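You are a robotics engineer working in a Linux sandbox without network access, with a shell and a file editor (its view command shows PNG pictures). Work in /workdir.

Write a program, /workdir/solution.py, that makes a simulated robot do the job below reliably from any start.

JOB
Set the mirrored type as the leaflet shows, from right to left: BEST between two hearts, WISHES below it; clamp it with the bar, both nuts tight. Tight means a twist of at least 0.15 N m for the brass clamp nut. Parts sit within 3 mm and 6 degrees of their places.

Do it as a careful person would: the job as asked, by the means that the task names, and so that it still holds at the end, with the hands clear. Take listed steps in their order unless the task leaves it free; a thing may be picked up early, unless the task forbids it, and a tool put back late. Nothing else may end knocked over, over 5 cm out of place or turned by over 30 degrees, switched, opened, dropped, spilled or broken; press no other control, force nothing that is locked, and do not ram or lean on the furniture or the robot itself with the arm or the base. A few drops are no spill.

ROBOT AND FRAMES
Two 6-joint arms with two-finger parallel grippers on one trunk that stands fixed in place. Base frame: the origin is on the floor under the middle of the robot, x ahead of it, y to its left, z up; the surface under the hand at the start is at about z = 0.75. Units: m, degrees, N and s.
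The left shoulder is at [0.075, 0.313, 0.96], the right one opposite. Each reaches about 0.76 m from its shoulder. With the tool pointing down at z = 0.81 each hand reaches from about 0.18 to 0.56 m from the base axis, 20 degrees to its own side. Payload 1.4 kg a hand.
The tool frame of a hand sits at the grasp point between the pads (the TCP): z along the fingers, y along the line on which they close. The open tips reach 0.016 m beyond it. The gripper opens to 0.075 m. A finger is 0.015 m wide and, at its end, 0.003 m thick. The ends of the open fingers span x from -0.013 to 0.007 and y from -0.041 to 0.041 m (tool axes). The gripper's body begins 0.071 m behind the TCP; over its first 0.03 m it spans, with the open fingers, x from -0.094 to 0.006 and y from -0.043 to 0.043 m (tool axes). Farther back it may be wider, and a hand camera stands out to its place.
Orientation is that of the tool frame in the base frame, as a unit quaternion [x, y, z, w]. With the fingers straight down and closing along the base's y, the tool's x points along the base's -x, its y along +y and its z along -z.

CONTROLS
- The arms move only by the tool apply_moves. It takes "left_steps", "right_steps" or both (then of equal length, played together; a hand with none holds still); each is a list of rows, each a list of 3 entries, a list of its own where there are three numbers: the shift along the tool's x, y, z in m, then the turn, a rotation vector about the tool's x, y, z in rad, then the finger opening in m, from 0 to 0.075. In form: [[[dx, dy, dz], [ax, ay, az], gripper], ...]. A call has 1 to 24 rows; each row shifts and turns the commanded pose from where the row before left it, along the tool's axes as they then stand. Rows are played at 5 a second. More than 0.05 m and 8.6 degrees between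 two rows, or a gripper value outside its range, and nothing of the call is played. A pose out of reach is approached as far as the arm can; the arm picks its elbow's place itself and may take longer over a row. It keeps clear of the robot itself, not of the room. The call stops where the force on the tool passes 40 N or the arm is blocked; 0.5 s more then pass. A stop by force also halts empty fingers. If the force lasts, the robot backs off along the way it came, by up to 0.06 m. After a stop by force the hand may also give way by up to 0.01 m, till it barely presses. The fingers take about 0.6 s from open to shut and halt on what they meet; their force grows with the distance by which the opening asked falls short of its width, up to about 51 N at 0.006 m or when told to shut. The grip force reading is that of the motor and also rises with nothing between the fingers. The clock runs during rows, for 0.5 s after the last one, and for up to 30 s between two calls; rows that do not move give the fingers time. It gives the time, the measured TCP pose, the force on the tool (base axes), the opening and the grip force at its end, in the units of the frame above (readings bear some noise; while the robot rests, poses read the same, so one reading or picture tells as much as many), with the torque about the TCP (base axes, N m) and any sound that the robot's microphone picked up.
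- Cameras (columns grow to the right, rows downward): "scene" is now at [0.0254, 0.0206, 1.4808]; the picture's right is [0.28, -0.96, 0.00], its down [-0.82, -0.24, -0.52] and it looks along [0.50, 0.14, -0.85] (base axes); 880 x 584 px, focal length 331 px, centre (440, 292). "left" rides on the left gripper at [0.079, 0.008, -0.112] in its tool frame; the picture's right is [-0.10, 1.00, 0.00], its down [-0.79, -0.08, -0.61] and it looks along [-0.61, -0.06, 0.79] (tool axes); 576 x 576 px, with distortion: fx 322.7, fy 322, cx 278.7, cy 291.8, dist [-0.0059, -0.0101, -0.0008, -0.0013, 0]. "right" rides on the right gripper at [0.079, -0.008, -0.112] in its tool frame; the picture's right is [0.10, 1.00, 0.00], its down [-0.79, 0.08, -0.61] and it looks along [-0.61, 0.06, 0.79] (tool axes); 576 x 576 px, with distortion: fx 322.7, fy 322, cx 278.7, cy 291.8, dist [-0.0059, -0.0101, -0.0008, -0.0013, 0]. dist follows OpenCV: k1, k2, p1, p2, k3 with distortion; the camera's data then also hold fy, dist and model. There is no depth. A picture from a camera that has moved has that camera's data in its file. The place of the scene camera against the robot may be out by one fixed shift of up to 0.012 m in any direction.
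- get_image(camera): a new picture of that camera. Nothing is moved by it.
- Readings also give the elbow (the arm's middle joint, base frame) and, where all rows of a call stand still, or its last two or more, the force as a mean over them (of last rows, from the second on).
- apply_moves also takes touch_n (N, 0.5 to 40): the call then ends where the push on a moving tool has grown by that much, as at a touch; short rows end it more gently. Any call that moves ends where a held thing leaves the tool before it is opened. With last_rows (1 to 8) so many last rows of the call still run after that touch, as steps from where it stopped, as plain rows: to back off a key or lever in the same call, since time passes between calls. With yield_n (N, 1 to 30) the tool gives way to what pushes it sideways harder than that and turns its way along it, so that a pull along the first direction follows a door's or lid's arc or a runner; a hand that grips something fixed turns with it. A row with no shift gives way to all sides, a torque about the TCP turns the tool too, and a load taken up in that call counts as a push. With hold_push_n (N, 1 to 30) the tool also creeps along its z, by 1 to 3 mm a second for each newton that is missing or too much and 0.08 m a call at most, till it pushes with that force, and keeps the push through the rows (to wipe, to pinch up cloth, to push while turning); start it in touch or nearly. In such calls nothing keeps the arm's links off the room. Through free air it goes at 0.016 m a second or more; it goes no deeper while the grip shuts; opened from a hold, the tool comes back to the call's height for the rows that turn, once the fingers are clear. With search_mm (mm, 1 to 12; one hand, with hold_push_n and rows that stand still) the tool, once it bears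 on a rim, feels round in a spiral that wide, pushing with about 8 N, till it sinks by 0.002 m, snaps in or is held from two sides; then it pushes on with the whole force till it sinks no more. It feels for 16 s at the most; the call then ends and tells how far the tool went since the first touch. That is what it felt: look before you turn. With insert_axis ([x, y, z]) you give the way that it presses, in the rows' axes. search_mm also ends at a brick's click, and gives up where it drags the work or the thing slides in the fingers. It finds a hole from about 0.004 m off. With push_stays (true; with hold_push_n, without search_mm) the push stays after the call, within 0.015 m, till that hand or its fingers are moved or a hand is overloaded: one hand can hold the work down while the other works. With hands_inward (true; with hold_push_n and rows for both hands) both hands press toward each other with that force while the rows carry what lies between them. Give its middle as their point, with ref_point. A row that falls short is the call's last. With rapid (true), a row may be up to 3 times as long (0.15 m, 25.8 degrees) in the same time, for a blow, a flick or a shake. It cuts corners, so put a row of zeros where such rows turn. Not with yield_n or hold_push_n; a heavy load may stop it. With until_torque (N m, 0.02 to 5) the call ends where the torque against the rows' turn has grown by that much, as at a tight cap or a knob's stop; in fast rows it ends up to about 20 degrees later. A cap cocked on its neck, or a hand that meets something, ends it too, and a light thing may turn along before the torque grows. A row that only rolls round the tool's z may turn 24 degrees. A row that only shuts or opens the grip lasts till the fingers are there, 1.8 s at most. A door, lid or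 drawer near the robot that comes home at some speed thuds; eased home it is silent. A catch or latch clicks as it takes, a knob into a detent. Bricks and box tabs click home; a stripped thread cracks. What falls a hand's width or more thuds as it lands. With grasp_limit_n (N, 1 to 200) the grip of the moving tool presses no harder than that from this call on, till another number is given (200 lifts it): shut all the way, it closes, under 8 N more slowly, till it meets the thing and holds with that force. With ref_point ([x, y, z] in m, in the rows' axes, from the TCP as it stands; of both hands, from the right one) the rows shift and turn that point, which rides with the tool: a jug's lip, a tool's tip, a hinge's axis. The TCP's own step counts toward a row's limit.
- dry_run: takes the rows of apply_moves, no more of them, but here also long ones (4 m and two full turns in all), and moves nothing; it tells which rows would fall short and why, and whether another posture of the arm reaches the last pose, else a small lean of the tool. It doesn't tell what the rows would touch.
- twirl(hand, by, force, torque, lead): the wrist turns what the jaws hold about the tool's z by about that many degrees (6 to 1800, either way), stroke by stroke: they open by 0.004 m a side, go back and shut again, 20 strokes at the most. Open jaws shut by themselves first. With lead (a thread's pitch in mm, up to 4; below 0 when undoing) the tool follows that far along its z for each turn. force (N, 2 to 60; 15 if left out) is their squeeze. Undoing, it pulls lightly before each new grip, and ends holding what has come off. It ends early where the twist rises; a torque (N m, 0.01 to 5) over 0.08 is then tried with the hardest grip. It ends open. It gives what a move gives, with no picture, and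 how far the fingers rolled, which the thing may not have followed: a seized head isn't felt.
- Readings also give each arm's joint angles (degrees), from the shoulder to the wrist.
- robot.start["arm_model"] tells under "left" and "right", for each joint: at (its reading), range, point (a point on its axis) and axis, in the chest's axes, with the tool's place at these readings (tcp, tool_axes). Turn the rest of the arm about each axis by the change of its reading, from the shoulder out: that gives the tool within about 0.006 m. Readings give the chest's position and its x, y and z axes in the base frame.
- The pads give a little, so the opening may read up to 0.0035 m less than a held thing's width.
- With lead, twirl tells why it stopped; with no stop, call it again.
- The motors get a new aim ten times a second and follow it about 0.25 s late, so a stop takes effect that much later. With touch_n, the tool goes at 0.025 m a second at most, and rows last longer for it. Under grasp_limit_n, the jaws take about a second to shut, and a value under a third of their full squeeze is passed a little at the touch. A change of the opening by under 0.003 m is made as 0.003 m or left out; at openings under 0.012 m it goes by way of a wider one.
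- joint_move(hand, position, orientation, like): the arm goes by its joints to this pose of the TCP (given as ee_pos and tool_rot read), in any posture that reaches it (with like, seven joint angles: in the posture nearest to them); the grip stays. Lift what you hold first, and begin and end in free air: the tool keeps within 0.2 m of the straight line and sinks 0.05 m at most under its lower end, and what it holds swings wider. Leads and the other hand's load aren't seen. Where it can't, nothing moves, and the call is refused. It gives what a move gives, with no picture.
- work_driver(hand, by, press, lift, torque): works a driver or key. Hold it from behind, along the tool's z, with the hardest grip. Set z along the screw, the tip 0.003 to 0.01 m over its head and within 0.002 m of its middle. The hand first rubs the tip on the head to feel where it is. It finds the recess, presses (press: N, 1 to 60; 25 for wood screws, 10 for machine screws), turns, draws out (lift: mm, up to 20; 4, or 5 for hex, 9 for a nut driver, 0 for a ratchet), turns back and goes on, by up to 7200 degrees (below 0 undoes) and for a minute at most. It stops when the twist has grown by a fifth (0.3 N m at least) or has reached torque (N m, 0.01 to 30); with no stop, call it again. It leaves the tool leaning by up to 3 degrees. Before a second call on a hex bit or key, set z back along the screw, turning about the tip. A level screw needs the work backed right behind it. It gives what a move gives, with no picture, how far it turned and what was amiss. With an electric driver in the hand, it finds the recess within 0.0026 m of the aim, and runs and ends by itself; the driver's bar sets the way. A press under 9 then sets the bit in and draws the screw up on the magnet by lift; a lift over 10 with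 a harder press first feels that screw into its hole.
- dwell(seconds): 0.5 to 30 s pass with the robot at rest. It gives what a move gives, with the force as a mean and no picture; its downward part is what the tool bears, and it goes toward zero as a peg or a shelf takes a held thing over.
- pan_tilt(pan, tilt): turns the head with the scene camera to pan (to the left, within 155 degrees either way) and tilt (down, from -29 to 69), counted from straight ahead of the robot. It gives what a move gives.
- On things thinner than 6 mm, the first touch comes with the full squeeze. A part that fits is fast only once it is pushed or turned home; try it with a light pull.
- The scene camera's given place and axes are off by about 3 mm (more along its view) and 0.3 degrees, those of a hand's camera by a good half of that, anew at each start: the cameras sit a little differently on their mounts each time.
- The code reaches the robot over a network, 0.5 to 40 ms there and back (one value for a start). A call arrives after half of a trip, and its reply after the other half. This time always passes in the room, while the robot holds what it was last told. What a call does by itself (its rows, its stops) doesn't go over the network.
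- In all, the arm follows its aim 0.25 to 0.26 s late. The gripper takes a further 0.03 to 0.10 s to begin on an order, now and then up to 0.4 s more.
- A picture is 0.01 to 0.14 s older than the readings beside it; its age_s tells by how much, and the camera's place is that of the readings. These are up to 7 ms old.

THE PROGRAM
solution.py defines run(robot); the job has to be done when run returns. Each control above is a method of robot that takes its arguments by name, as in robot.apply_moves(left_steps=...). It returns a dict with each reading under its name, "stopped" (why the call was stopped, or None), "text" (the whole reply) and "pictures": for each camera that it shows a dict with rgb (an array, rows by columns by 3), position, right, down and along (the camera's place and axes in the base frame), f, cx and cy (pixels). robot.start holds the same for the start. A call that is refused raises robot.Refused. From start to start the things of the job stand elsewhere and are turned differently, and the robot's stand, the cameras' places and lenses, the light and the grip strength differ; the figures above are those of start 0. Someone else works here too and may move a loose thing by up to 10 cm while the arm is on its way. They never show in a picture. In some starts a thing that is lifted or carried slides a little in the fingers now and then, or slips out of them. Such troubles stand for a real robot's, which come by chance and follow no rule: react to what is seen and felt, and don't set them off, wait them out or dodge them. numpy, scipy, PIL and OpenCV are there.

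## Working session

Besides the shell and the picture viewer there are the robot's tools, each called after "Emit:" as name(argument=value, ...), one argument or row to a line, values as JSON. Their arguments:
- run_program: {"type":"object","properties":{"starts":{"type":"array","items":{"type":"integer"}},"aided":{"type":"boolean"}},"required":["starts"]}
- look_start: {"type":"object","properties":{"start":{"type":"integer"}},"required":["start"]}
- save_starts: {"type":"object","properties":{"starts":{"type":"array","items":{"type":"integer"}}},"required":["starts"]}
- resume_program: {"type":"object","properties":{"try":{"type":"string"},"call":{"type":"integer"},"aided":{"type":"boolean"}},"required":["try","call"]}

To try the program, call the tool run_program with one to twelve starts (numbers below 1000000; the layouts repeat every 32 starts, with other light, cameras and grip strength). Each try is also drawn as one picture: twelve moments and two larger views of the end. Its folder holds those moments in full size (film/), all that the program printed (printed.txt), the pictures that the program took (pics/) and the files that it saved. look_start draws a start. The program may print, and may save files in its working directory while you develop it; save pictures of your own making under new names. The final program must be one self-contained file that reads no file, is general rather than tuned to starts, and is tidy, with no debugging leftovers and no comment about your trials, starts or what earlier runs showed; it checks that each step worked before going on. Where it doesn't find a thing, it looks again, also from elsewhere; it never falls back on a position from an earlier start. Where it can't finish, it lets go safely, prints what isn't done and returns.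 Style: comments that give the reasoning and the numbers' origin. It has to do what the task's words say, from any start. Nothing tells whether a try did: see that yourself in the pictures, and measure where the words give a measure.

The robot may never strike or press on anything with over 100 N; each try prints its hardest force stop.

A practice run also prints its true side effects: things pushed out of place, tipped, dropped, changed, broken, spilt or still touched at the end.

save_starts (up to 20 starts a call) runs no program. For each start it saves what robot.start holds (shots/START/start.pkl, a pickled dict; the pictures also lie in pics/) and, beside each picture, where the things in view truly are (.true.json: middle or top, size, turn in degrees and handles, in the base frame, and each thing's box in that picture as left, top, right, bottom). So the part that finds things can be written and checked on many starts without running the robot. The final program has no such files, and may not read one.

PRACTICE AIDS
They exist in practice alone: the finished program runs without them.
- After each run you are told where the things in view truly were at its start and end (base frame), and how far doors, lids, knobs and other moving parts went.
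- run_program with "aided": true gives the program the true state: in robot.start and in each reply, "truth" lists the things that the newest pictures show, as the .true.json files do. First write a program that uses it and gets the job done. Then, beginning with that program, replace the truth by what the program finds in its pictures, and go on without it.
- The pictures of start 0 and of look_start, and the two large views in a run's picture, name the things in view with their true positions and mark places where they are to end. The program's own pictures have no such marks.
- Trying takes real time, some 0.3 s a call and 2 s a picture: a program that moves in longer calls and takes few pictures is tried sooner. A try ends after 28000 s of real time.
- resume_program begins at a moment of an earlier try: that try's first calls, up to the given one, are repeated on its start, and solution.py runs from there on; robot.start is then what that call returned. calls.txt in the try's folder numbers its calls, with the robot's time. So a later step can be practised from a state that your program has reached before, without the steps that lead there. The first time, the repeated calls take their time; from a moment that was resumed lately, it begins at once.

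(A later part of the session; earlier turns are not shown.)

```bash
cd /workdir && cat src/g_hand.py src/h_setup.py src/i_survey.py
```

```text
# ---------------------------------------------------------------- one arm with its hand and camera

OPEN = 0.075
ROW_SHIFT, ROW_TURN = 0.045, 8.0      # a little under what a row may hold
CALL_ROWS = 24
BODY_ROW = 385                        # from here down a hand's camera shows the gripper's body
TRAVEL_MARGIN = 0.012                 # a moving arm lags and cuts corners by about a centimetre
FIRST_JOINT_LAG = np.radians(0.12)    # how far it stops short, from its readings
JOINT_SPRINGS = np.array([80, 80, 80, 10, 10, 10.0])      # N m a radian: force readings over the joints' lag
# dry_run refuses poses in which the hand's outermost points come nearer to the chest than this.
CHEST_FRONT, CHEST_HALF = 0.14, 0.40
BULK = np.array([(104, 0, -128), (92, 0, -105), (-94, 45, -55), (-94, -45, -55), (-44, 45, -130), (-44, -45, -130),
                 (-80, 0, -195), (-8, 0, -195)]) * MM


def nudge(x):
    return pose(rotation(x[3:6]), x[:3])


def hide_hand(view, gap, levels=((17, 0, -12), (-12, -22, -36, -62))):
    for side, part in itertools.product((-1, 1), levels):
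        view.hide(apply(view.tool, finger_points(gap, side, part)), 4)


class Hand:
    """Takes and gives true poses. The readings differ from these by the joints' offsets and a
    shift of the arm's base, which are fitted to pictures of the chase."""

    # Expected sizes: offsets of the six joints, the base's shift and turn, the camera's on its mount.
    ERROR_SIGMA = np.concatenate([np.radians([0.8, 0.8, 0.8, 4, 4, 4]), loose(15, 0.7), loose(1.2, 0.2)])

    def __init__(self, robot, name):
        self.robot, self.name = robot, name
        self.side = 1.0 if name == "left" else -1.0
        self.reply = robot.start
        self.command = read_pose(robot.start, name)
        self.blank = View(robot.start["pictures"][name], BODY_ROW)      # for its lens and what the hand hides
        self.blank.tool = self.command
        hide_hand(self.blank, OPEN)
        self.mount = inv(self.command) @ self.blank.given
        self.errors = np.zeros(18)
        self.samples = []
        self.gap = OPEN
        self.margin = 0.05
        self.bias = np.zeros(6)       # shift and turn of the command that bring the tool to its aim
        self.part = self.grip = None  # what the hand holds, and the tool's pose in that part's frame
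        self.width = 0.0              # of that part between the fingers
        self.felt = False             # whether its range from the camera is known by touch
        self.parking, self.parked = pose(tool_down(-20 * self.side), [0.27, 0.44 * self.side, 0.93]), False

    # ---- true poses and readings

    def base(self, errors):
        origin = pose(pos=ARM_BASE[self.name])
        return origin @ nudge(errors[6:12]) @ inv(origin)

    def true_pose(self, q, errors=None):
        errors = self.errors if errors is None else errors
        return self.base(errors) @ forward(self.name, q + errors[:6])

    def joints(self, T):
        """The readings that put the tool at true poses (..., 4, 4), and the room to the arm's limits."""
        q, room = inverse(self.name, inv(self.base(self.errors)) @ T)
        q = q - self.errors[:6]
        return q, np.minimum(room, np.degrees(np.minimum(q - JOINT_LOW, JOINT_HIGH - q).min(-1)))

    def room(self, T):
        """Also to the robot's own body, for which 3 mm count as a degree."""
        points = BULK @ np.swapaxes(T[..., :3, :3], -1, -2) + T[..., None, :3, 3]
        ahead = np.maximum(points[..., 0] - CHEST_FRONT, np.abs(points[..., 1]) - CHEST_HALF).min(-1)
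        return np.minimum(self.joints(T)[1], ahead / (3 * MM))

    @property
    def q(self):
        return inverse(self.name, read_pose(self.reply, self.name))[0]

    @property
    def pose(self):
        return self.true_pose(self.q)

    @property
    def aim(self):
        """The true pose that is commanded."""
        return self.true_pose(inverse(self.name, self.command)[0])

    @property
    def camera_in_tool(self):
        return self.mount @ nudge(self.errors[12:])

    @property
    def opening(self):
        return self.reply[self.name + "_finger_gap"]

    @property
    def holding(self):
        return self.part is not None and abs(self.opening - self.width) < 5 * MM

    def look(self):
        view = View(self.robot.get_image(camera=self.name)["pictures"][self.name], BODY_ROW)
        view.q = inverse(self.name, view.given @ inv(self.mount))[0]
        view.tool = self.true_pose(view.q)
        view.camera = view.tool @ self.camera_in_tool
        hide_hand(view, self.opening)
        return view

    def learn(self, view, seen, chase):
        """Refits the errors, given that the chase showed at the pose seen in this view."""
        self.samples.append((view.q, inv(view.camera) @ seen))

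        def misses(errors):
            mount, out = self.mount @ nudge(errors[12:]), []
            for q, local in self.samples:
                off = inv(chase) @ self.true_pose(q, errors) @ mount @ local
                # The joints' play leaves about 1 mm and 0.25 degrees that no fixed error explains.
                out.append(np.concatenate([off[:3, 3] / MM, cv2.Rodrigues(off[:3, :3])[0].ravel() / np.radians(0.25)]))
            return np.array(out)

        for _ in range(3):
            miss = misses(self.errors)
            jacobian = np.stack([(misses(self.errors + 1e-5 * d) - miss).ravel() / 1e-5 for d in np.eye(18)], 1)
            weight = np.repeat(1 / (1 + (miss ** 2).mean(1) / 4), 6) if len(miss) > 3 else np.ones(miss.size)
            self.errors = self.errors - np.linalg.solve(
                (jacobian.T * weight) @ jacobian + np.diag(self.ERROR_SIGMA ** -2),
                (jacobian.T * weight) @ miss.ravel() + self.errors / self.ERROR_SIGMA ** 2)

    # ---- moving

    def line(self, start, end, shift=ROW_SHIFT, turn=ROW_TURN):
        """The joints' readings along a straight way, one set a row."""
        count = int(max(1, np.ceil(distance(start, end) / shift), np.ceil(angle(start, end) / turn)))
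        return list(self.joints(np.array([between(start, end, (k + 1) / count) for k in range(count)]))[0])

    def swing(self, a, b):
        """Rows in which each joint turns evenly from readings a to b, which never leaves the reach."""
        poses = [forward(self.name, a + (b - a) * k / 8) for k in range(9)]
        steps = list(zip(poses, poses[1:]))
        count = max(8 * max(max(distance(*s) / ROW_SHIFT, angle(*s) / ROW_TURN) for s in steps),
                    np.degrees(np.abs(b - a)[:4]).max() / ROW_TURN)
        count = int(np.ceil(count - 1e-3))
        return [a + (b - a) * (k + 1) / count for k in range(count)]

    def play(self, path, gap=None):
        """Plays joint readings as rows; a plain number among them is a row that only sets the opening.
        A stop is a failure."""
        self.gap, self.parked = self.gap if gap is None else gap, False
        steps, last = [], self.command
        for item in path if len(path) else [self.gap]:
            if np.isscalar(item):
                self.gap = item
                steps.append((None, item))
                continue
            T = forward(self.name, item)
            count = int(max(1, np.ceil(distance(last, T) / 0.049), np.ceil(angle(last, T) / 8.4)))
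            steps += [(between(last, T, (k + 1) / count), self.gap) for k in range(count)]
            last = T
        for first in range(0, len(steps), CALL_ROWS):
            rows, command = [], self.command
            for T, opening in steps[first:first + CALL_ROWS]:
                # Rows are rounded here, so that the command that is kept is the one that is played.
                step = np.eye(4) if T is None else inv(command) @ T
                shift, turn = step[:3, 3].round(4), rotvec(step[:3, :3]).round(3)
                rows.append([shift.tolist(), turn.tolist(), float(opening)])
                command = command @ pose(rotation(turn), shift)
            self.reply = self.robot.apply_moves(**{self.name + "_steps": rows})
            self.command = command
            why = self.reply["stopped"]
            if why or "out of reach" in self.reply["text"]:
                dbg('   STOP', why, self.reply[self.name + '_ft_torque'], '' if why else self.reply['text'][250:700])
                self.resync()
                # A wrist that lags under a twist is reported as out of reach, too; then it still arrives.
                if not why and distance(command, self.command) < 0.015 and angle(command, self.command) < 5:
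                    continue
                # A part that has just been let go may still be reported as leaving the fingers.
                if why and "left the tool" in why and self.part is None and self.gap > 0:
                    ahead = [q for q in path if not np.isscalar(q)]
                    return self.play(ahead[np.argmin([np.abs(q - self.q).max() for q in ahead]):] if ahead else [])
                raise Failure(f"the {self.name} hand was stopped: {why or 'a pose was out of its reach'}")

    def resync(self):
        """After a stop of either arm the robot's command isn't known; this sets it to where the tool is."""
        self.command = read_pose(self.reply, self.name)
        try:
            self.reply = self.robot.joint_move(hand=self.name, position=list(self.reply[self.name + "_ee_pos"]),
                                               orientation=list(self.reply[self.name + "_tool_rot"]),
                                               like=list(self.reply[self.name + "_joint angles"]))
        except self.robot.Refused:
            pass

    def go(self, T, gap=None, shift=ROW_SHIFT):
        self.play(self.line(self.aim, T, shift), gap)

    def biased(self, T):
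        return pose(rotation(self.bias[3:]) @ T[:3, :3], T[:3, 3] + self.bias[:3])

    def steer(self, T, gap=None, shift=0.01, by_way_of=()):
        """Goes to T in free air and learns the bias of the command. Weight and friction leave the
        tool up to a centimetre off, by much the same in steps of one direction. Returns how far
        over T the tool has come to rest."""
        stops = [self.aim] + [self.biased(stop) for stop in (*by_way_of, T)]
        path = [q for a, b in zip(stops, stops[1:]) for q in self.line(a, b, shift)]
        if by_way_of:
            path.insert(0, gap)
        else:      # the first joint hardly moves on the way down, so it is led by its friction's angle
            path[-1][0] += FIRST_JOINT_LAG * np.tanh((self.joints(T)[0][0] - self.q[0]) / np.radians(0.1))
        self.play(path, gap)
        now = self.pose
        self.bias = self.bias + 0.7 * np.concatenate([T[:3, 3] - now[:3, 3], rotvec(T[:3, :3] @ now[:3, :3].T)])
        return now[2, 3] - T[2, 3]

    def bearing(self, T, point, force):
        """The command with which the tool stays at T while it presses with this force at this point."""
        q = self.joints(self.biased(T))[0]
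        frames = joint_frames(self.name, q + self.errors[:6])
        torques = [(frame[:3, :3] @ axis) @ np.cross(point - frame[:3, 3], force) for frame, axis in zip(frames, JOINT_AXES)]
        return q + torques / JOINT_SPRINGS

    def raised(self, T, by, ahead):
        """Higher up and farther ahead, but drawn in toward the shoulder as far as the reach asks for."""
        inward = unit((ARM_BASE[self.name] - T[:3, 3]) * [1, 1, 0])
        ahead = np.clip(ahead - T[0, 3], 0, 0.1)
        options = np.array([shifted(T, by * (EZ + pull * inward) + ahead * EX) for pull in (0.0, 0.2, 0.5, 1.0)])
        return options[np.argmax(np.minimum(self.room(options), 8))]

    def route(self, T, world, gap):
        """The lowest way to T that keeps the margin, or else the one that comes nearest to it."""
        start, best = self.aim, (-np.inf, None)
        carried = None if self.part is None else apply(inv(self.grip), self.part.hull)
        low = min(start[2, 3], T[2, 3])
        for rise, ahead in itertools.product((0.0, 0.025, 0.05, 0.08, 0.12), (0.0, 0.36)):
            ends = [self.raised(end, max(0.0, rise - 0.7 * (end[2, 3] - low)), ahead) for end in (start, T)]
            stops = self.joints(np.array([start] + ends + [T]))[0]
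            fine = np.concatenate([np.linspace(a, b, 2 + int(np.degrees(np.abs(b - a) * [3, 3, 3, 2, 2, 1]).max() / 5))
                                   for a, b in zip(stops, stops[1:])])
            tools = np.array([self.true_pose(q) for q in fine])
            spare = world.clearance(tools, gap, carried=carried, limit=self.margin + 0.01)
            # Near its ends the way can't have more room than the ends themselves.
            steps = [np.linalg.norm(tools[:, :3, 3] - end[:3, 3], axis=1) for end in (start, T)]
            wanted = np.minimum(self.margin, np.minimum(spare[0] + 0.2 * steps[0], spare[-1] + 0.2 * steps[1]) - 2 * MM)
            room = self.room(np.concatenate([tools, ends]))
            merit = min(0.0, (spare - wanted).min(), (room.min() - min(4, room[0] - 0.5, self.room(T) - 0.5)) * MM)
            if merit > best[0]:
                best = merit, [q for a, b in zip(stops, stops[1:]) for q in self.swing(a, b)]
            if best[0] == 0:
                break
        if best[0] < -0.6 * self.margin:
            raise Failure(f"there is no free way for the {self.name} hand")
        return best[1]

    def travel(self, T, world, gap=None):
        wide = self.opening if self.part is not None else max(self.gap, self.gap if gap is None else gap)
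        self.bias = np.zeros(6)
        self.play(self.route(T, world, wide), gap)

    def park(self, world):
        if not self.parked:
            self.travel(self.parking, world)
            self.parked = True

    def viewpoint(self, target, R, away, lead=25.0):
        """The tool pose at which the camera sees the target from that far, lead degrees off the
        fingers' line; about 25 puts it in the free part of the picture, above the fingertips."""
        sight = R @ np.array([-np.sin(np.radians(lead)), 0.0, np.cos(np.radians(lead))])
        return pose(R, target - away * sight - R @ self.mount[:3, 3])
# ---------------------------------------------------------------- finding the chase, calibrating

HEAD_AIMS = ((0, 58), (15, 50), (-15, 50))      # pan and tilt


def levelled(T, z):
    return pose(about(EZ, heading(T[:3, 0])), [T[0, 3], T[1, 3], z])


def find_chase(robot):
    """With the head's camera. Its error of about a centimetre only shifts the frame of all that
    follows, as the arms are then calibrated against the chase."""
    for pan, tilt in HEAD_AIMS:
        robot.pan_tilt(pan=pan, tilt=tilt)
        view = View(robot.get_image(camera="scene")["pictures"]["scene"])
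        guesses = [pose(about(EZ, yaw), [x, y, CHASE_Z]) for x in np.arange(0.35, 0.66, 0.05)
                   for y in np.arange(-0.2, 0.21, 0.1) for yaw in range(-16, 17, 4)]
        fits = []
        for T in search_picture(view, guesses, 30):
            T[:3, 3] = view.on_plane(view.project(T[:3, 3]), CHASE_Z)
            fits.append(fit_pose([view], chase_edges(), levelled(T, CHASE_Z), loose((20, 20, 5), (0.3, 0.3, 5)), (3, 2, 2)))
        T, share, _ = max(fits, key=lambda f: f[1])
        if share > 0.55:
            return levelled(T, CHASE_Z)
    raise Failure("the chase was not found")


def calibrate(hand, world, looks=8):
    """Looks at the chase from postures that differ as much as they can in every joint."""
    chase = world.chase
    options = np.array([hand.viewpoint(apply(chase, [0, along * hand.side, 0]), tool_down(*turns), away, lead)
                        for turns in itertools.product(range(-150, 151, 30), (-10, 5, 20, 35), (-25, 0, 25))
                        for away, lead, along in ((0.18, 25, 0.03), (0.23, 22, 0.0), (0.23, 32, 0.04), (0.28, 30, 0.0))])
    options = options[hand.room(options) > 8]
    spare = world.clearance(options, OPEN, limit=0.08)
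    q = hand.joints(options)[0]
    q = q / q.std(0)
    novelty = 100.0 - np.linalg.norm(q - q.mean(0), axis=1)
    for _ in range(looks + 5):
        # Until the first pictures are in, the fingers may be 3 cm from where they are thought to be.
        hand.margin = 0.05 if len(hand.samples) < 2 else 0.025
        best = np.argmax(np.where(spare > hand.margin, novelty, -1))
        novelty = np.minimum(novelty, np.linalg.norm(q - q[best], axis=1))
        hand.travel(options[best], world)
        view = hand.look()
        # Before the first fit the camera may point 6 degrees off, which is 35 pixels.
        guesses = [chase @ pose(about(EZ, turn), [0, 0, dz]) for turn in (-6, -3, 0, 3, 6) for dz in (-0.015, 0, 0.015)]
        fits = [fit_pose([view], chase_edges(), T, loose(30, 10), (8, 6, 4, 3, 2, 2))
                for T in search_picture(view, guesses, 70)]
        seen, share, count = max(fits, key=lambda f: f[1])
        if share > 0.7 and count > 150:
            hand.learn(view, seen, chase)
        if len(hand.samples) == looks:
            break
    if len(hand.samples) < 5:
        raise Failure(f"the {hand.name} camera didn't see the chase often enough")
    hand.margin = TRAVEL_MARGIN
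# ---------------------------------------------------------------- looking over the desk

def desk_grid(chase, xs, ys, step=0.03):
    """Points at a block's half height over this stretch of the chase's frame."""
    return apply(chase, [[x, y, 0.0] for x in np.arange(xs[0], xs[1] + 1e-6, step) for y in np.arange(ys[0], ys[1] + 1e-6, step)])


def look_over(hand, world, spots, times=3, most=12):
    """Takes pictures till each spot has shown so many times, each time from another side."""
    targets = spots[np.unique(np.floor(spots[:, :2] / 0.06), axis=0, return_index=True)[1]]
    turns = [tool_down(*t) for t in itertools.product(range(-150, 151, 30), (-15, 0, 15, 30), (-20, 0, 20))]
    options = np.array([hand.viewpoint(np.zeros(3), R, away, 17) for R in turns for away in (0.22, 0.27)])
    options = np.concatenate([options + pose(np.zeros((3, 3)), target) * [[1], [1], [1], [0]] for target in targets])
    options = options[hand.room(options) > 8]
    options = options[np.random.default_rng(len(world.parts)).permutation(len(options))[:1200]]
    options = options[world.clearance(options, hand.gap, limit=0.04) > 0.025]
    if not len(options):
        return []
    cameras = options @ hand.camera_in_tool
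    sights = spots - cameras[:, None, :3, 3]
    ranges = np.linalg.norm(sights, axis=2)
    free = cv2.erode(hand.blank.free, np.ones((41, 41), np.uint8), borderValue=0)
    px = np.clip(np.rint(hand.blank.pixels(sights @ cameras[:, :3, :3])).astype(int), 0, np.array(free.shape[::-1]) - 1)
    sights /= ranges[..., None]
    # Beyond 0.35 m a letter's stroke is under 4 pixels wide; in a flat view things hide each other.
    worth = free[px[..., 1], px[..., 0]] * (ranges < 0.35) * (sights[..., 2] < -0.6) * np.minimum(1, 0.28 / ranges)
    need, chosen = np.full(len(spots), float(times)), []
    while len(chosen) < most:
        gain = worth @ np.where(need > 0.3, need, 0) ** 1.5
        best = gain.argmax()
        if gain[best] < 0.5 + 0.04 * len(spots):
            break
        chosen.append(options[best])
        need -= worth[best]
        worth = worth * np.where(worth[best] > 0, np.minimum(1, np.linalg.norm(sights - sights[best], axis=2) / 0.35), 1)
    views = []
    while chosen:
        nearest = np.abs(hand.joints(np.array(chosen))[0] - hand.q).max(1).argmin()
        hand.travel(chosen.pop(nearest), world)
        views.append(hand.look())
    return views
```

```bash
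cd /workdir && cat src/k_plan.py src/l_handle.py
```

```text
# ---------------------------------------------------------------- choosing grips and stopovers
# A part that lies on its side, points the wrong way or is on the wrong arm's side can't go home in
# one grip. It is then put down on the free desk in front of the board and taken anew.

HOVER = 0.045          # from here a grip is looked at; it clears a block of 30 mm
GRIP_STEP = 10         # degrees between the grips round one closing line
TIP = 17 * MM          # from the TCP to the fingertips
SLACK = 12 * MM        # how much wider than a part the fingers come down


def upward(tools):
    """The steepest way up that keeps a part between the open fingers."""
    closing = tools[..., :3, 1]
    return unit(EZ - closing * closing[..., 2:])


def lifted(tools, by):
    tools = tools.copy()
    tools[..., :3, 3] += by * upward(tools)
    return tools


def finger_room(tools, gap, boxes):
    """The distance between the fingers' ends, taken closely, and the boxes."""
    fingers = np.concatenate([finger_points(gap, side, range(17, -14, -3)) for side in (-1, 1)])
    return gaps(fingers @ np.swapaxes(tools[..., :3, :3], -1, -2) + tools[..., None, :3, 3], boxes, 0.01).min(-1)


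class Grips:
    """All grips on one kind of part: tool poses in its frame by jaw, turn and variant."""

    def __init__(self, kind):
        jaws = [jaw._replace(closing=sign * jaw.closing) for sign in (1, -1) for jaw in kind.jaws]
        variants = list(itertools.product(enumerate(kind.depths), kind.asides, kind.tips))
        self.usual = len(kind.asides) * len(kind.tips)      # the second depth, square and in the middle
        self.tools = np.zeros((len(jaws), 360 // GRIP_STEP, len(variants), 4, 4))
        self.costs = np.zeros(self.tools.shape[:3])
        self.widths, self.leans = np.array([jaw.width * MM for jaw in jaws]), np.array([jaw.lean for jaw in jaws])
        for j, jaw in enumerate(jaws):
            for k in range(self.tools.shape[1]):
                approach = about(jaw.closing, k * GRIP_STEP) @ (-EZ if jaw.closing[2] == 0 else EX)
                T = pose(np.stack([np.cross(jaw.closing, approach), jaw.closing, approach], 1), jaw.middle * MM)
                self.tools[j, k] = [pose(about(EY, tip)) @ T @ pose(pos=[aside * MM, 0, depth * MM - TIP])
                                    for (_, depth), aside, tip in variants]
            # The fingers must not meet the part anywhere but on those faces, as on a block's foot.
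            clear = finger_room(self.tools[j], self.widths[j] + (6 + 0.1 * max(kind.tips)) * MM, kind.shape) > 2.8 * MM
            self.costs[j] = np.where(clear & [abs(aside) <= jaw.aside for _, aside, _ in variants], jaw.cost, np.inf)
        self.costs += [0.12 * rank ** 1.5 + 0.02 * abs(aside) + 0.3 * (abs(aside) > 6) + 0.03 * abs(tip) for (rank, _), aside, tip in variants]


GRIPS = {kind: Grips(kind) for kind in (Block, Nut, Bar)}


def strain(hand, tools, lean=52):
    """The cost of reaching these tool poses from above; one more grip would cost 1."""
    cost = np.full(tools.shape[:-2], np.inf)
    steep = tools[..., 2, 2] < -np.cos(np.radians(lean))
    room = np.minimum(hand.room(tools[steep]), hand.room(lifted(tools[steep], HOVER)) + 3)
    cost[steep] = np.where(room > 6, 0.8 * np.clip((22 - room) / 16, 0, 1) ** 2 + 0.4 * (1 + tools[steep][:, 2, 2]), np.inf)
    return cost


def obliqueness(hand, tools):
    """The sine of the angle between the vertical and the camera's sight to the fingertips. A picture
    tells a held part's range only to 2 mm, and this share of that goes sideways."""
    return np.sqrt(1 - (tools[..., 2, :3] @ unit(hand.mount[:3, 3] - TIP * EZ)) ** 2)


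def crowding(world, tools, gap, part):
    """The cost of what stands near these tool poses and the way down to them."""
    spare = np.min([world.clearance(lifted(tools, by), gap, [part], limit=0.012) for by in (0, 0.012, 0.026, HOVER)], 0)
    return np.where(spare > 0, 0.6 * np.clip(1 - spare / (4 * MM), 0, 1) ** 2, np.inf)


def grip_costs(hands, world, part, T, slack=SLACK, besides=0.0):
    """For the part at pose T, by hand, jaw, turn and variant, on top of the costs besides."""
    grips = GRIPS[type(part)]
    tools = T @ grips.tools
    costs = np.array([strain(hand, tools) for hand in hands]) + grips.costs + besides
    for j, width in enumerate(grips.widths):
        open_to = np.isfinite(costs[:, j]).any(0)
        if open_to.any():
            costs[:, j, open_to] += crowding(world, tools[j, open_to], width + slack, part)
    return costs


def stopovers(world, part, count=10):
    """Poses in which the part could be put down, at the freest spots, and what each costs."""
    spots = desk_grid(world.chase, (-0.18, -0.12), (-0.27, 0.27))
    others = np.array([other.pose[:2, 3] for other in world.parts if other is not part] + [[0, 0]])
    length = [0, 0.2 if isinstance(part, Bar) else 0]
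    near = np.linalg.norm(np.maximum(np.abs(spots[:, None, :2] - others) - length, 0), axis=2).min(1)
    crowd = np.where(near > 0.045, np.clip((0.11 - near) / 0.06, 0, 1) ** 2, np.inf)
    order = crowd + np.abs(spots[:, 1] - world.chase[1, 3])
    poses, costs = [], []
    for _ in range(count):
        best = order.argmin()
        order = order + 0.3 * np.exp(-(np.linalg.norm(spots - spots[best], axis=1) / 0.04) ** 2)
        if isinstance(part, Nut):
            turns = [(about(EX, flip), 0.0) for flip in (0, 180)]
        elif isinstance(part, Bar):
            turns = [(world.chase[:3, :3] @ about(EZ, yaw), 0.0) for yaw in (0, 180)]
        else:
            stances = [(np.eye(3), 0.0)] + [(about(axis, sign * tilt), 0.3) for axis, tilt in ((EX, 90), (EY, 100.4)) for sign in (1, -1)]
            turns = [(about(EZ, yaw) @ stance, cost) for stance, cost in stances for yaw in range(0, 360, 30)]
        poses += [resting(part, R, spots[best], DESK_Z) for R, _ in turns]
        costs += [crowd[best] + cost for _, cost in turns]
    return np.array(poses), np.array(costs)


class Move:
    """One grip. The fingers come down at approach and turn the part square to them, which gives grip.
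    The part goes home if stopover is None, else it is let go at release to lie there."""

    def __init__(self, cost, hand, approach, grip, width, stopover=None, release=None):
        self.cost, self.hand, self.approach, self.grip, self.width = cost, hand, approach, grip, width
        self.stopover, self.release = stopover, release


def plan(hands, world, part, homing, direct=True):
    """The first move of the cheapest sequence; homing gives the cost of going home with each grip.
    A block whose letter isn't known yet has to stand upright on the desk first."""
    grips = GRIPS[type(part)]
    squared = np.repeat(grips.tools[:, :, ::len(part.tips)], len(part.tips), 2)
    unread = isinstance(part, Block) and part.glyph is None
    places, place_costs = stopovers(world, part)
    upright = np.abs(places[:, 2, 2]) > 0.99
    # At a stopover only the reach and the desk are weighed at first, for one variant of each grip.
    tools = places[:, None, None] @ grips.tools[:, :, grips.usual]
    points, keep = gripper_points(0.035)
    above = np.array([(T[..., 2, :3] @ points[::3].T - keep[::3]).min(-1) + T[..., 2, 3] > DESK_Z - 2 * MM for T in tools])
    there = np.array([np.where(above, strain(hand, tools), np.inf) for hand in hands], np.float32)
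    # Letting go with a lean is like holding the part by a neighbouring turn of the same jaw.
    steps = np.arange(-4, 5)
    limits = np.where(upright[:, None], grips.leans, np.minimum(grips.leans, GRIP_STEP))[..., None]
    leaning = np.array([np.roll(there, -step, -1) + place_costs[:, None, None]
                        + np.where(abs(step) * GRIP_STEP <= limits, 0.5 * (step * GRIP_STEP / (limits + 1)) ** 2, np.inf)
                        for step in steps], np.float32)
    putting, there = leaning.min(0), there + grips.costs.min(-1) + 1
    remaining = np.where(upright | (not unread), (there + homing.min(-1)[:, None]).min((0, 2, 3)), np.inf)
    for _ in range(3):
        onward = (putting + remaining[:, None, None]).min(1)
        remaining = np.minimum(remaining, (there + onward[:, None]).min((0, 2, 3)))

    taking = grip_costs(hands, world, part, part.pose) + 1
    costs = taking + homing + (0 if direct and not unread else np.inf)
    h, j, k, v = np.unravel_index(costs.argmin(), costs.shape)
    best = Move(costs.min(), hands[h], grips.tools[j, k, v], squared[j, k, v], grips.widths[j])
    bounds = taking + onward[..., None]
    for h, j, k, v in zip(*np.unravel_index(np.argsort(bounds, None)[:80], bounds.shape)):
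        if bounds[h, j, k, v] >= best.cost - 0.05:
            break
        ahead, grip = leaning[:, h, :, j, k] + remaining, squared[j, k, v]
        s, p = np.unravel_index(np.argsort(ahead, None)[:16], ahead.shape)
        turns = tools[p, j, (k + steps[s]) % tools.shape[2], :3, :3] @ grip[:3, :3].T
        releases = np.array([resting(part, R, spot, DESK_Z) for R, spot in zip(turns, places[p, :3, 3])])
        costs = taking[h, j, k, v] + ahead[s, p] + crowding(world, releases @ grip, grips.widths[j] + SLACK, part)
        if costs.min() < best.cost:
            best = Move(costs.min(), hands[h], grips.tools[j, k, v], grip, grips.widths[j],
                        places[p[costs.argmin()]], releases[costs.argmin()])
    return best
# ---------------------------------------------------------------- taking and putting down

HELD_MERIT = 0.5      # the support from which a held part counts as seen; most have 0.6 to 0.8


class Changed(Failure):
    """A part isn't where or what it was thought to be, so the plan is made anew."""


class Lost(Failure):
    """A part has to be looked for anew."""

    def __init__(self, part, why="isn't where it should be"):
        super().__init__(f"the {part.name} {why}")
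        self.part = part


def check_place(view, world, part, reach=0.014):
    """Finds the part anew in a close view. Returns the support."""
    trace(view)
    moves = np.column_stack([square(reach, 1 * MM), np.zeros(len(square(reach, 1 * MM)))])
    poses = np.array([pose(about(EZ, turn) @ part.pose[:3, :3], part.pose[:3, 3]) for turn in range(-15, 16, 5)])
    scores = sweep([view], type(part), poses, moves) - 0.04 * np.linalg.norm(moves, axis=1) / reach
    starts = [part.pose] + [shifted(poses[k], moves[scores[k].argmax()]) for k in np.argsort(-scores.max(1))[:3]]
    if isinstance(part, Bar):      # its long edges fit as well after it has been moved lengthwise
        starts.append(slid([view], part.pose, 110))
    trials = []
    for start in starts:
        trial = copy.copy(part)
        trial.pose = start
        # One view tells little about the range; the height is known better from what the part lies on.
        trials.append((refine(trial, [view], loose(3 - 2.2 * np.abs(start[2, :3]), 2 + 4 * np.abs(start[2, :3]))), trial))
    merit, trial = max(trials, key=lambda t: t[0])
    if merit > 0.5:
        part.pose, part.glyph, part.evidence, part.merit = settled(trial, world), trial.glyph, trial.evidence, merit
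    return merit


def descend(hand, T, gap=None, heights=(0.025, 0.012, 0.0)):
    for height in heights:
        hand.steer(lifted(T, height), gap)


def take(move, world, part):
    hand, before, glyph = move.hand, part.pose, part.glyph
    hand.travel(lifted(before @ move.approach, HOVER), world, min(OPEN, move.width + 0.035))
    part.screens = world.type_boxes
    if check_place(hand.look(), world, part) < 0.5:
        raise Lost(part)
    if isinstance(part, Nut):      # keep the grip's heading, whatever the turn of the fitted frame
        spins = np.array([part.pose @ pose(about(EZ, turn)) for turn in range(0, 360, 3)])
        part.pose = spins[np.argmin([angle(spin, before) for spin in spins])]
    T = part.pose @ move.approach
    spare = world.clearance(np.array([T, lifted(T, 0.015)]), move.width + SLACK, [part]).min()
    if (part.glyph != glyph or angle(before, part.pose) > 12 or distance(before, part.pose) > 0.02
            or hand.room(T) < 4 or spare < -1.5 * MM):
        raise Changed(f"the {part.name} lies otherwise than it seemed")
    descend(hand, T, move.width + SLACK)
    if distance(hand.pose, T) > 3 * MM:
        hand.steer(T)
    off = inv(T) @ hand.pose
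    dbg('   reached', off[:3, 3] * 1000)
    if distance(hand.pose, T) > 4 * MM:      # the fingers have come down on something
        raise Lost(part)
    hand.play([0.0] * 3)
    if isinstance(part, Block) and move.width + 2.5 * MM < hand.opening < 2 * FOOT_HALF * MM:
        # They have caught its foot. The joints' friction eats about half of this rise.
        hand.play([move.width + SLACK] * 2 + hand.line(hand.aim, lifted(hand.aim, 7 * MM), 0.003))
        off = inv(T) @ hand.pose
        dbg('   foot; again', off[:3, 3] * 1000)
        hand.play([0.0] * 3)
    if not -4 * MM < hand.opening - move.width < 2.5 * MM:
        dbg('   opening', hand.opening)
        let_go(hand, max(move.width, hand.opening))
        raise Lost(part)
    # The fingers centre the part and turn it square to them; the rest stays as it was reached.
    hand.grip = move.grip @ pose(rotation(rotvec(off[:3, :3]) * EY), off[:3, 3] * [1, 0, 1])
    hand.part, hand.width, hand.felt, part.screens = part, move.width, False, ()
    world.parts.remove(part)
    hand.go(lifted(hand.aim, HOVER), shift=0.02)
    check_held(hand, hand.look(), world)


def check_held(hand, view, world):
    """Fits the grip to the view, and returns the support. Between the flat pads a part may slide by
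    some millimetres, but it keeps its turn, which one picture tells far worse than the taking did."""
    part, grip = copy.copy(hand.part), hand.grip
    if not hand.holding:
        raise Failure(f"the {part.name} has slipped out of the {hand.name} hand")
    view = copy.copy(view)
    view.free, view.nearness = np.ones_like(view.free), None
    trace(view)
    half = hand.width / MM / 2
    fingers = placed(view.tool, [box((-60, side * (half + 0.3), -60), (6.5, side * (half + 9), 16)) for side in (-1, 1)])
    part.pose, part.screens = view.tool @ inv(grip), fingers + world.type_boxes
    eye = apply(inv(part.pose), view.camera[:3, 3])
    across = unit(np.cross(grip[:3, 1], eye - apply(grip, 0.01 * EZ)))
    axes = np.stack([across, grip[:3, 1], np.cross(across, grip[:3, 1])], 1)      # the last one toward the camera
    edges = part.edges(eye)
    if len(edges) < 25:
        return 0.0
    moves = square(9, 0.4)
    moves = moves[np.abs(moves[:, 1]) < 3]
    places = apply(part.pose, moves @ axes[:, :2].T * MM)
    shifts = np.rint(view.project(places) - view.project(part.pose[:3, 3])).astype(int)
    scores = nearness(view, apply(part.pose, edges[:, :3]), edges[:, 3:6] @ part.pose[:3, :3].T, shifts).mean(0) / 255
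    part.pose = pose(part.pose[:3, :3], places[np.argmax(scores - np.abs(moves) @ [0.004, 0.01])])
    part.pose = fit_pose([view], part.edges, part.pose, loose((1, 1, 0.01 if hand.felt else 2), 0.01), (3, 2, 2), axes=axes)[0]
    merit = support(part, [view])
    if merit > HELD_MERIT:
        hand.grip = inv(part.pose) @ view.tool
    return merit


def feel_range(hand, over):
    """A part that lands so many mm too high has slid in the fingers along the camera's sight, which
    a picture hardly shows. Landings scatter by 0.7 mm."""
    if over > 1.5:
        sight = unit(TIP * EZ - hand.mount[:3, 3])
        hand.grip, hand.felt = hand.grip @ pose(pos=-sight * min(over / max(-hand.pose[2, :3] @ sight, 0.4), 8) * MM), True
        dbg('   felt', over)


def let_go(hand, width, slack=SLACK):
    """Takes the load off the arm, opens and rises."""
    hand.go(hand.biased(hand.pose))
    hand.play([], width + slack)
    if hand.opening > hand.gap + 0.8 * MM:      # they overshoot as they open, and have come back onto a block's foot
        hand.play([], hand.opening + 4 * MM)
    hand.part = None
    hand.go(lifted(hand.aim, HOVER), shift=0.015)


def set_aside(hand, world):
    """A move that puts what the hand holds down on the desk in any stance."""
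    places, costs = stopovers(world, hand.part)
    tools = places @ hand.grip
    costs = costs + strain(hand, tools)
    near = np.flatnonzero(np.isfinite(costs))
    # Where the fingers stick out under the part, they come down on the desk before it does.
    for height in (3 * MM, 8 * MM) if len(near) else ():
        total = costs[near] + crowding(world, lifted(tools[near], height), hand.width + SLACK, hand.part)
        if np.isfinite(total.min()):
            return Move(total.min(), hand, hand.grip, hand.grip, hand.width, *places[[near[total.argmin()]] * 2])
    raise Failure(f"there is no place to put the {hand.part.name} down")


def put_down(move, world):
    hand, part = move.hand, move.hand.part
    hand.travel(lifted(move.release @ hand.grip, HOVER), world)
    check_held(hand, hand.look(), world)
    T = move.release @ hand.grip
    descend(hand, T, heights=(0.025, 0.012, 0.003))
    hand.play([hand.bearing(T, T[:3, 3], -push * EZ) for push in (0, 1.5, 2.5)])
    part.pose = move.stopover
    world.parts.append(part)
    let_go(hand, move.width)
    hand.play([], min(OPEN, move.width + 0.035))
    if check_place(hand.look(), world, part) < 0.5:
        raise Lost(part)
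```

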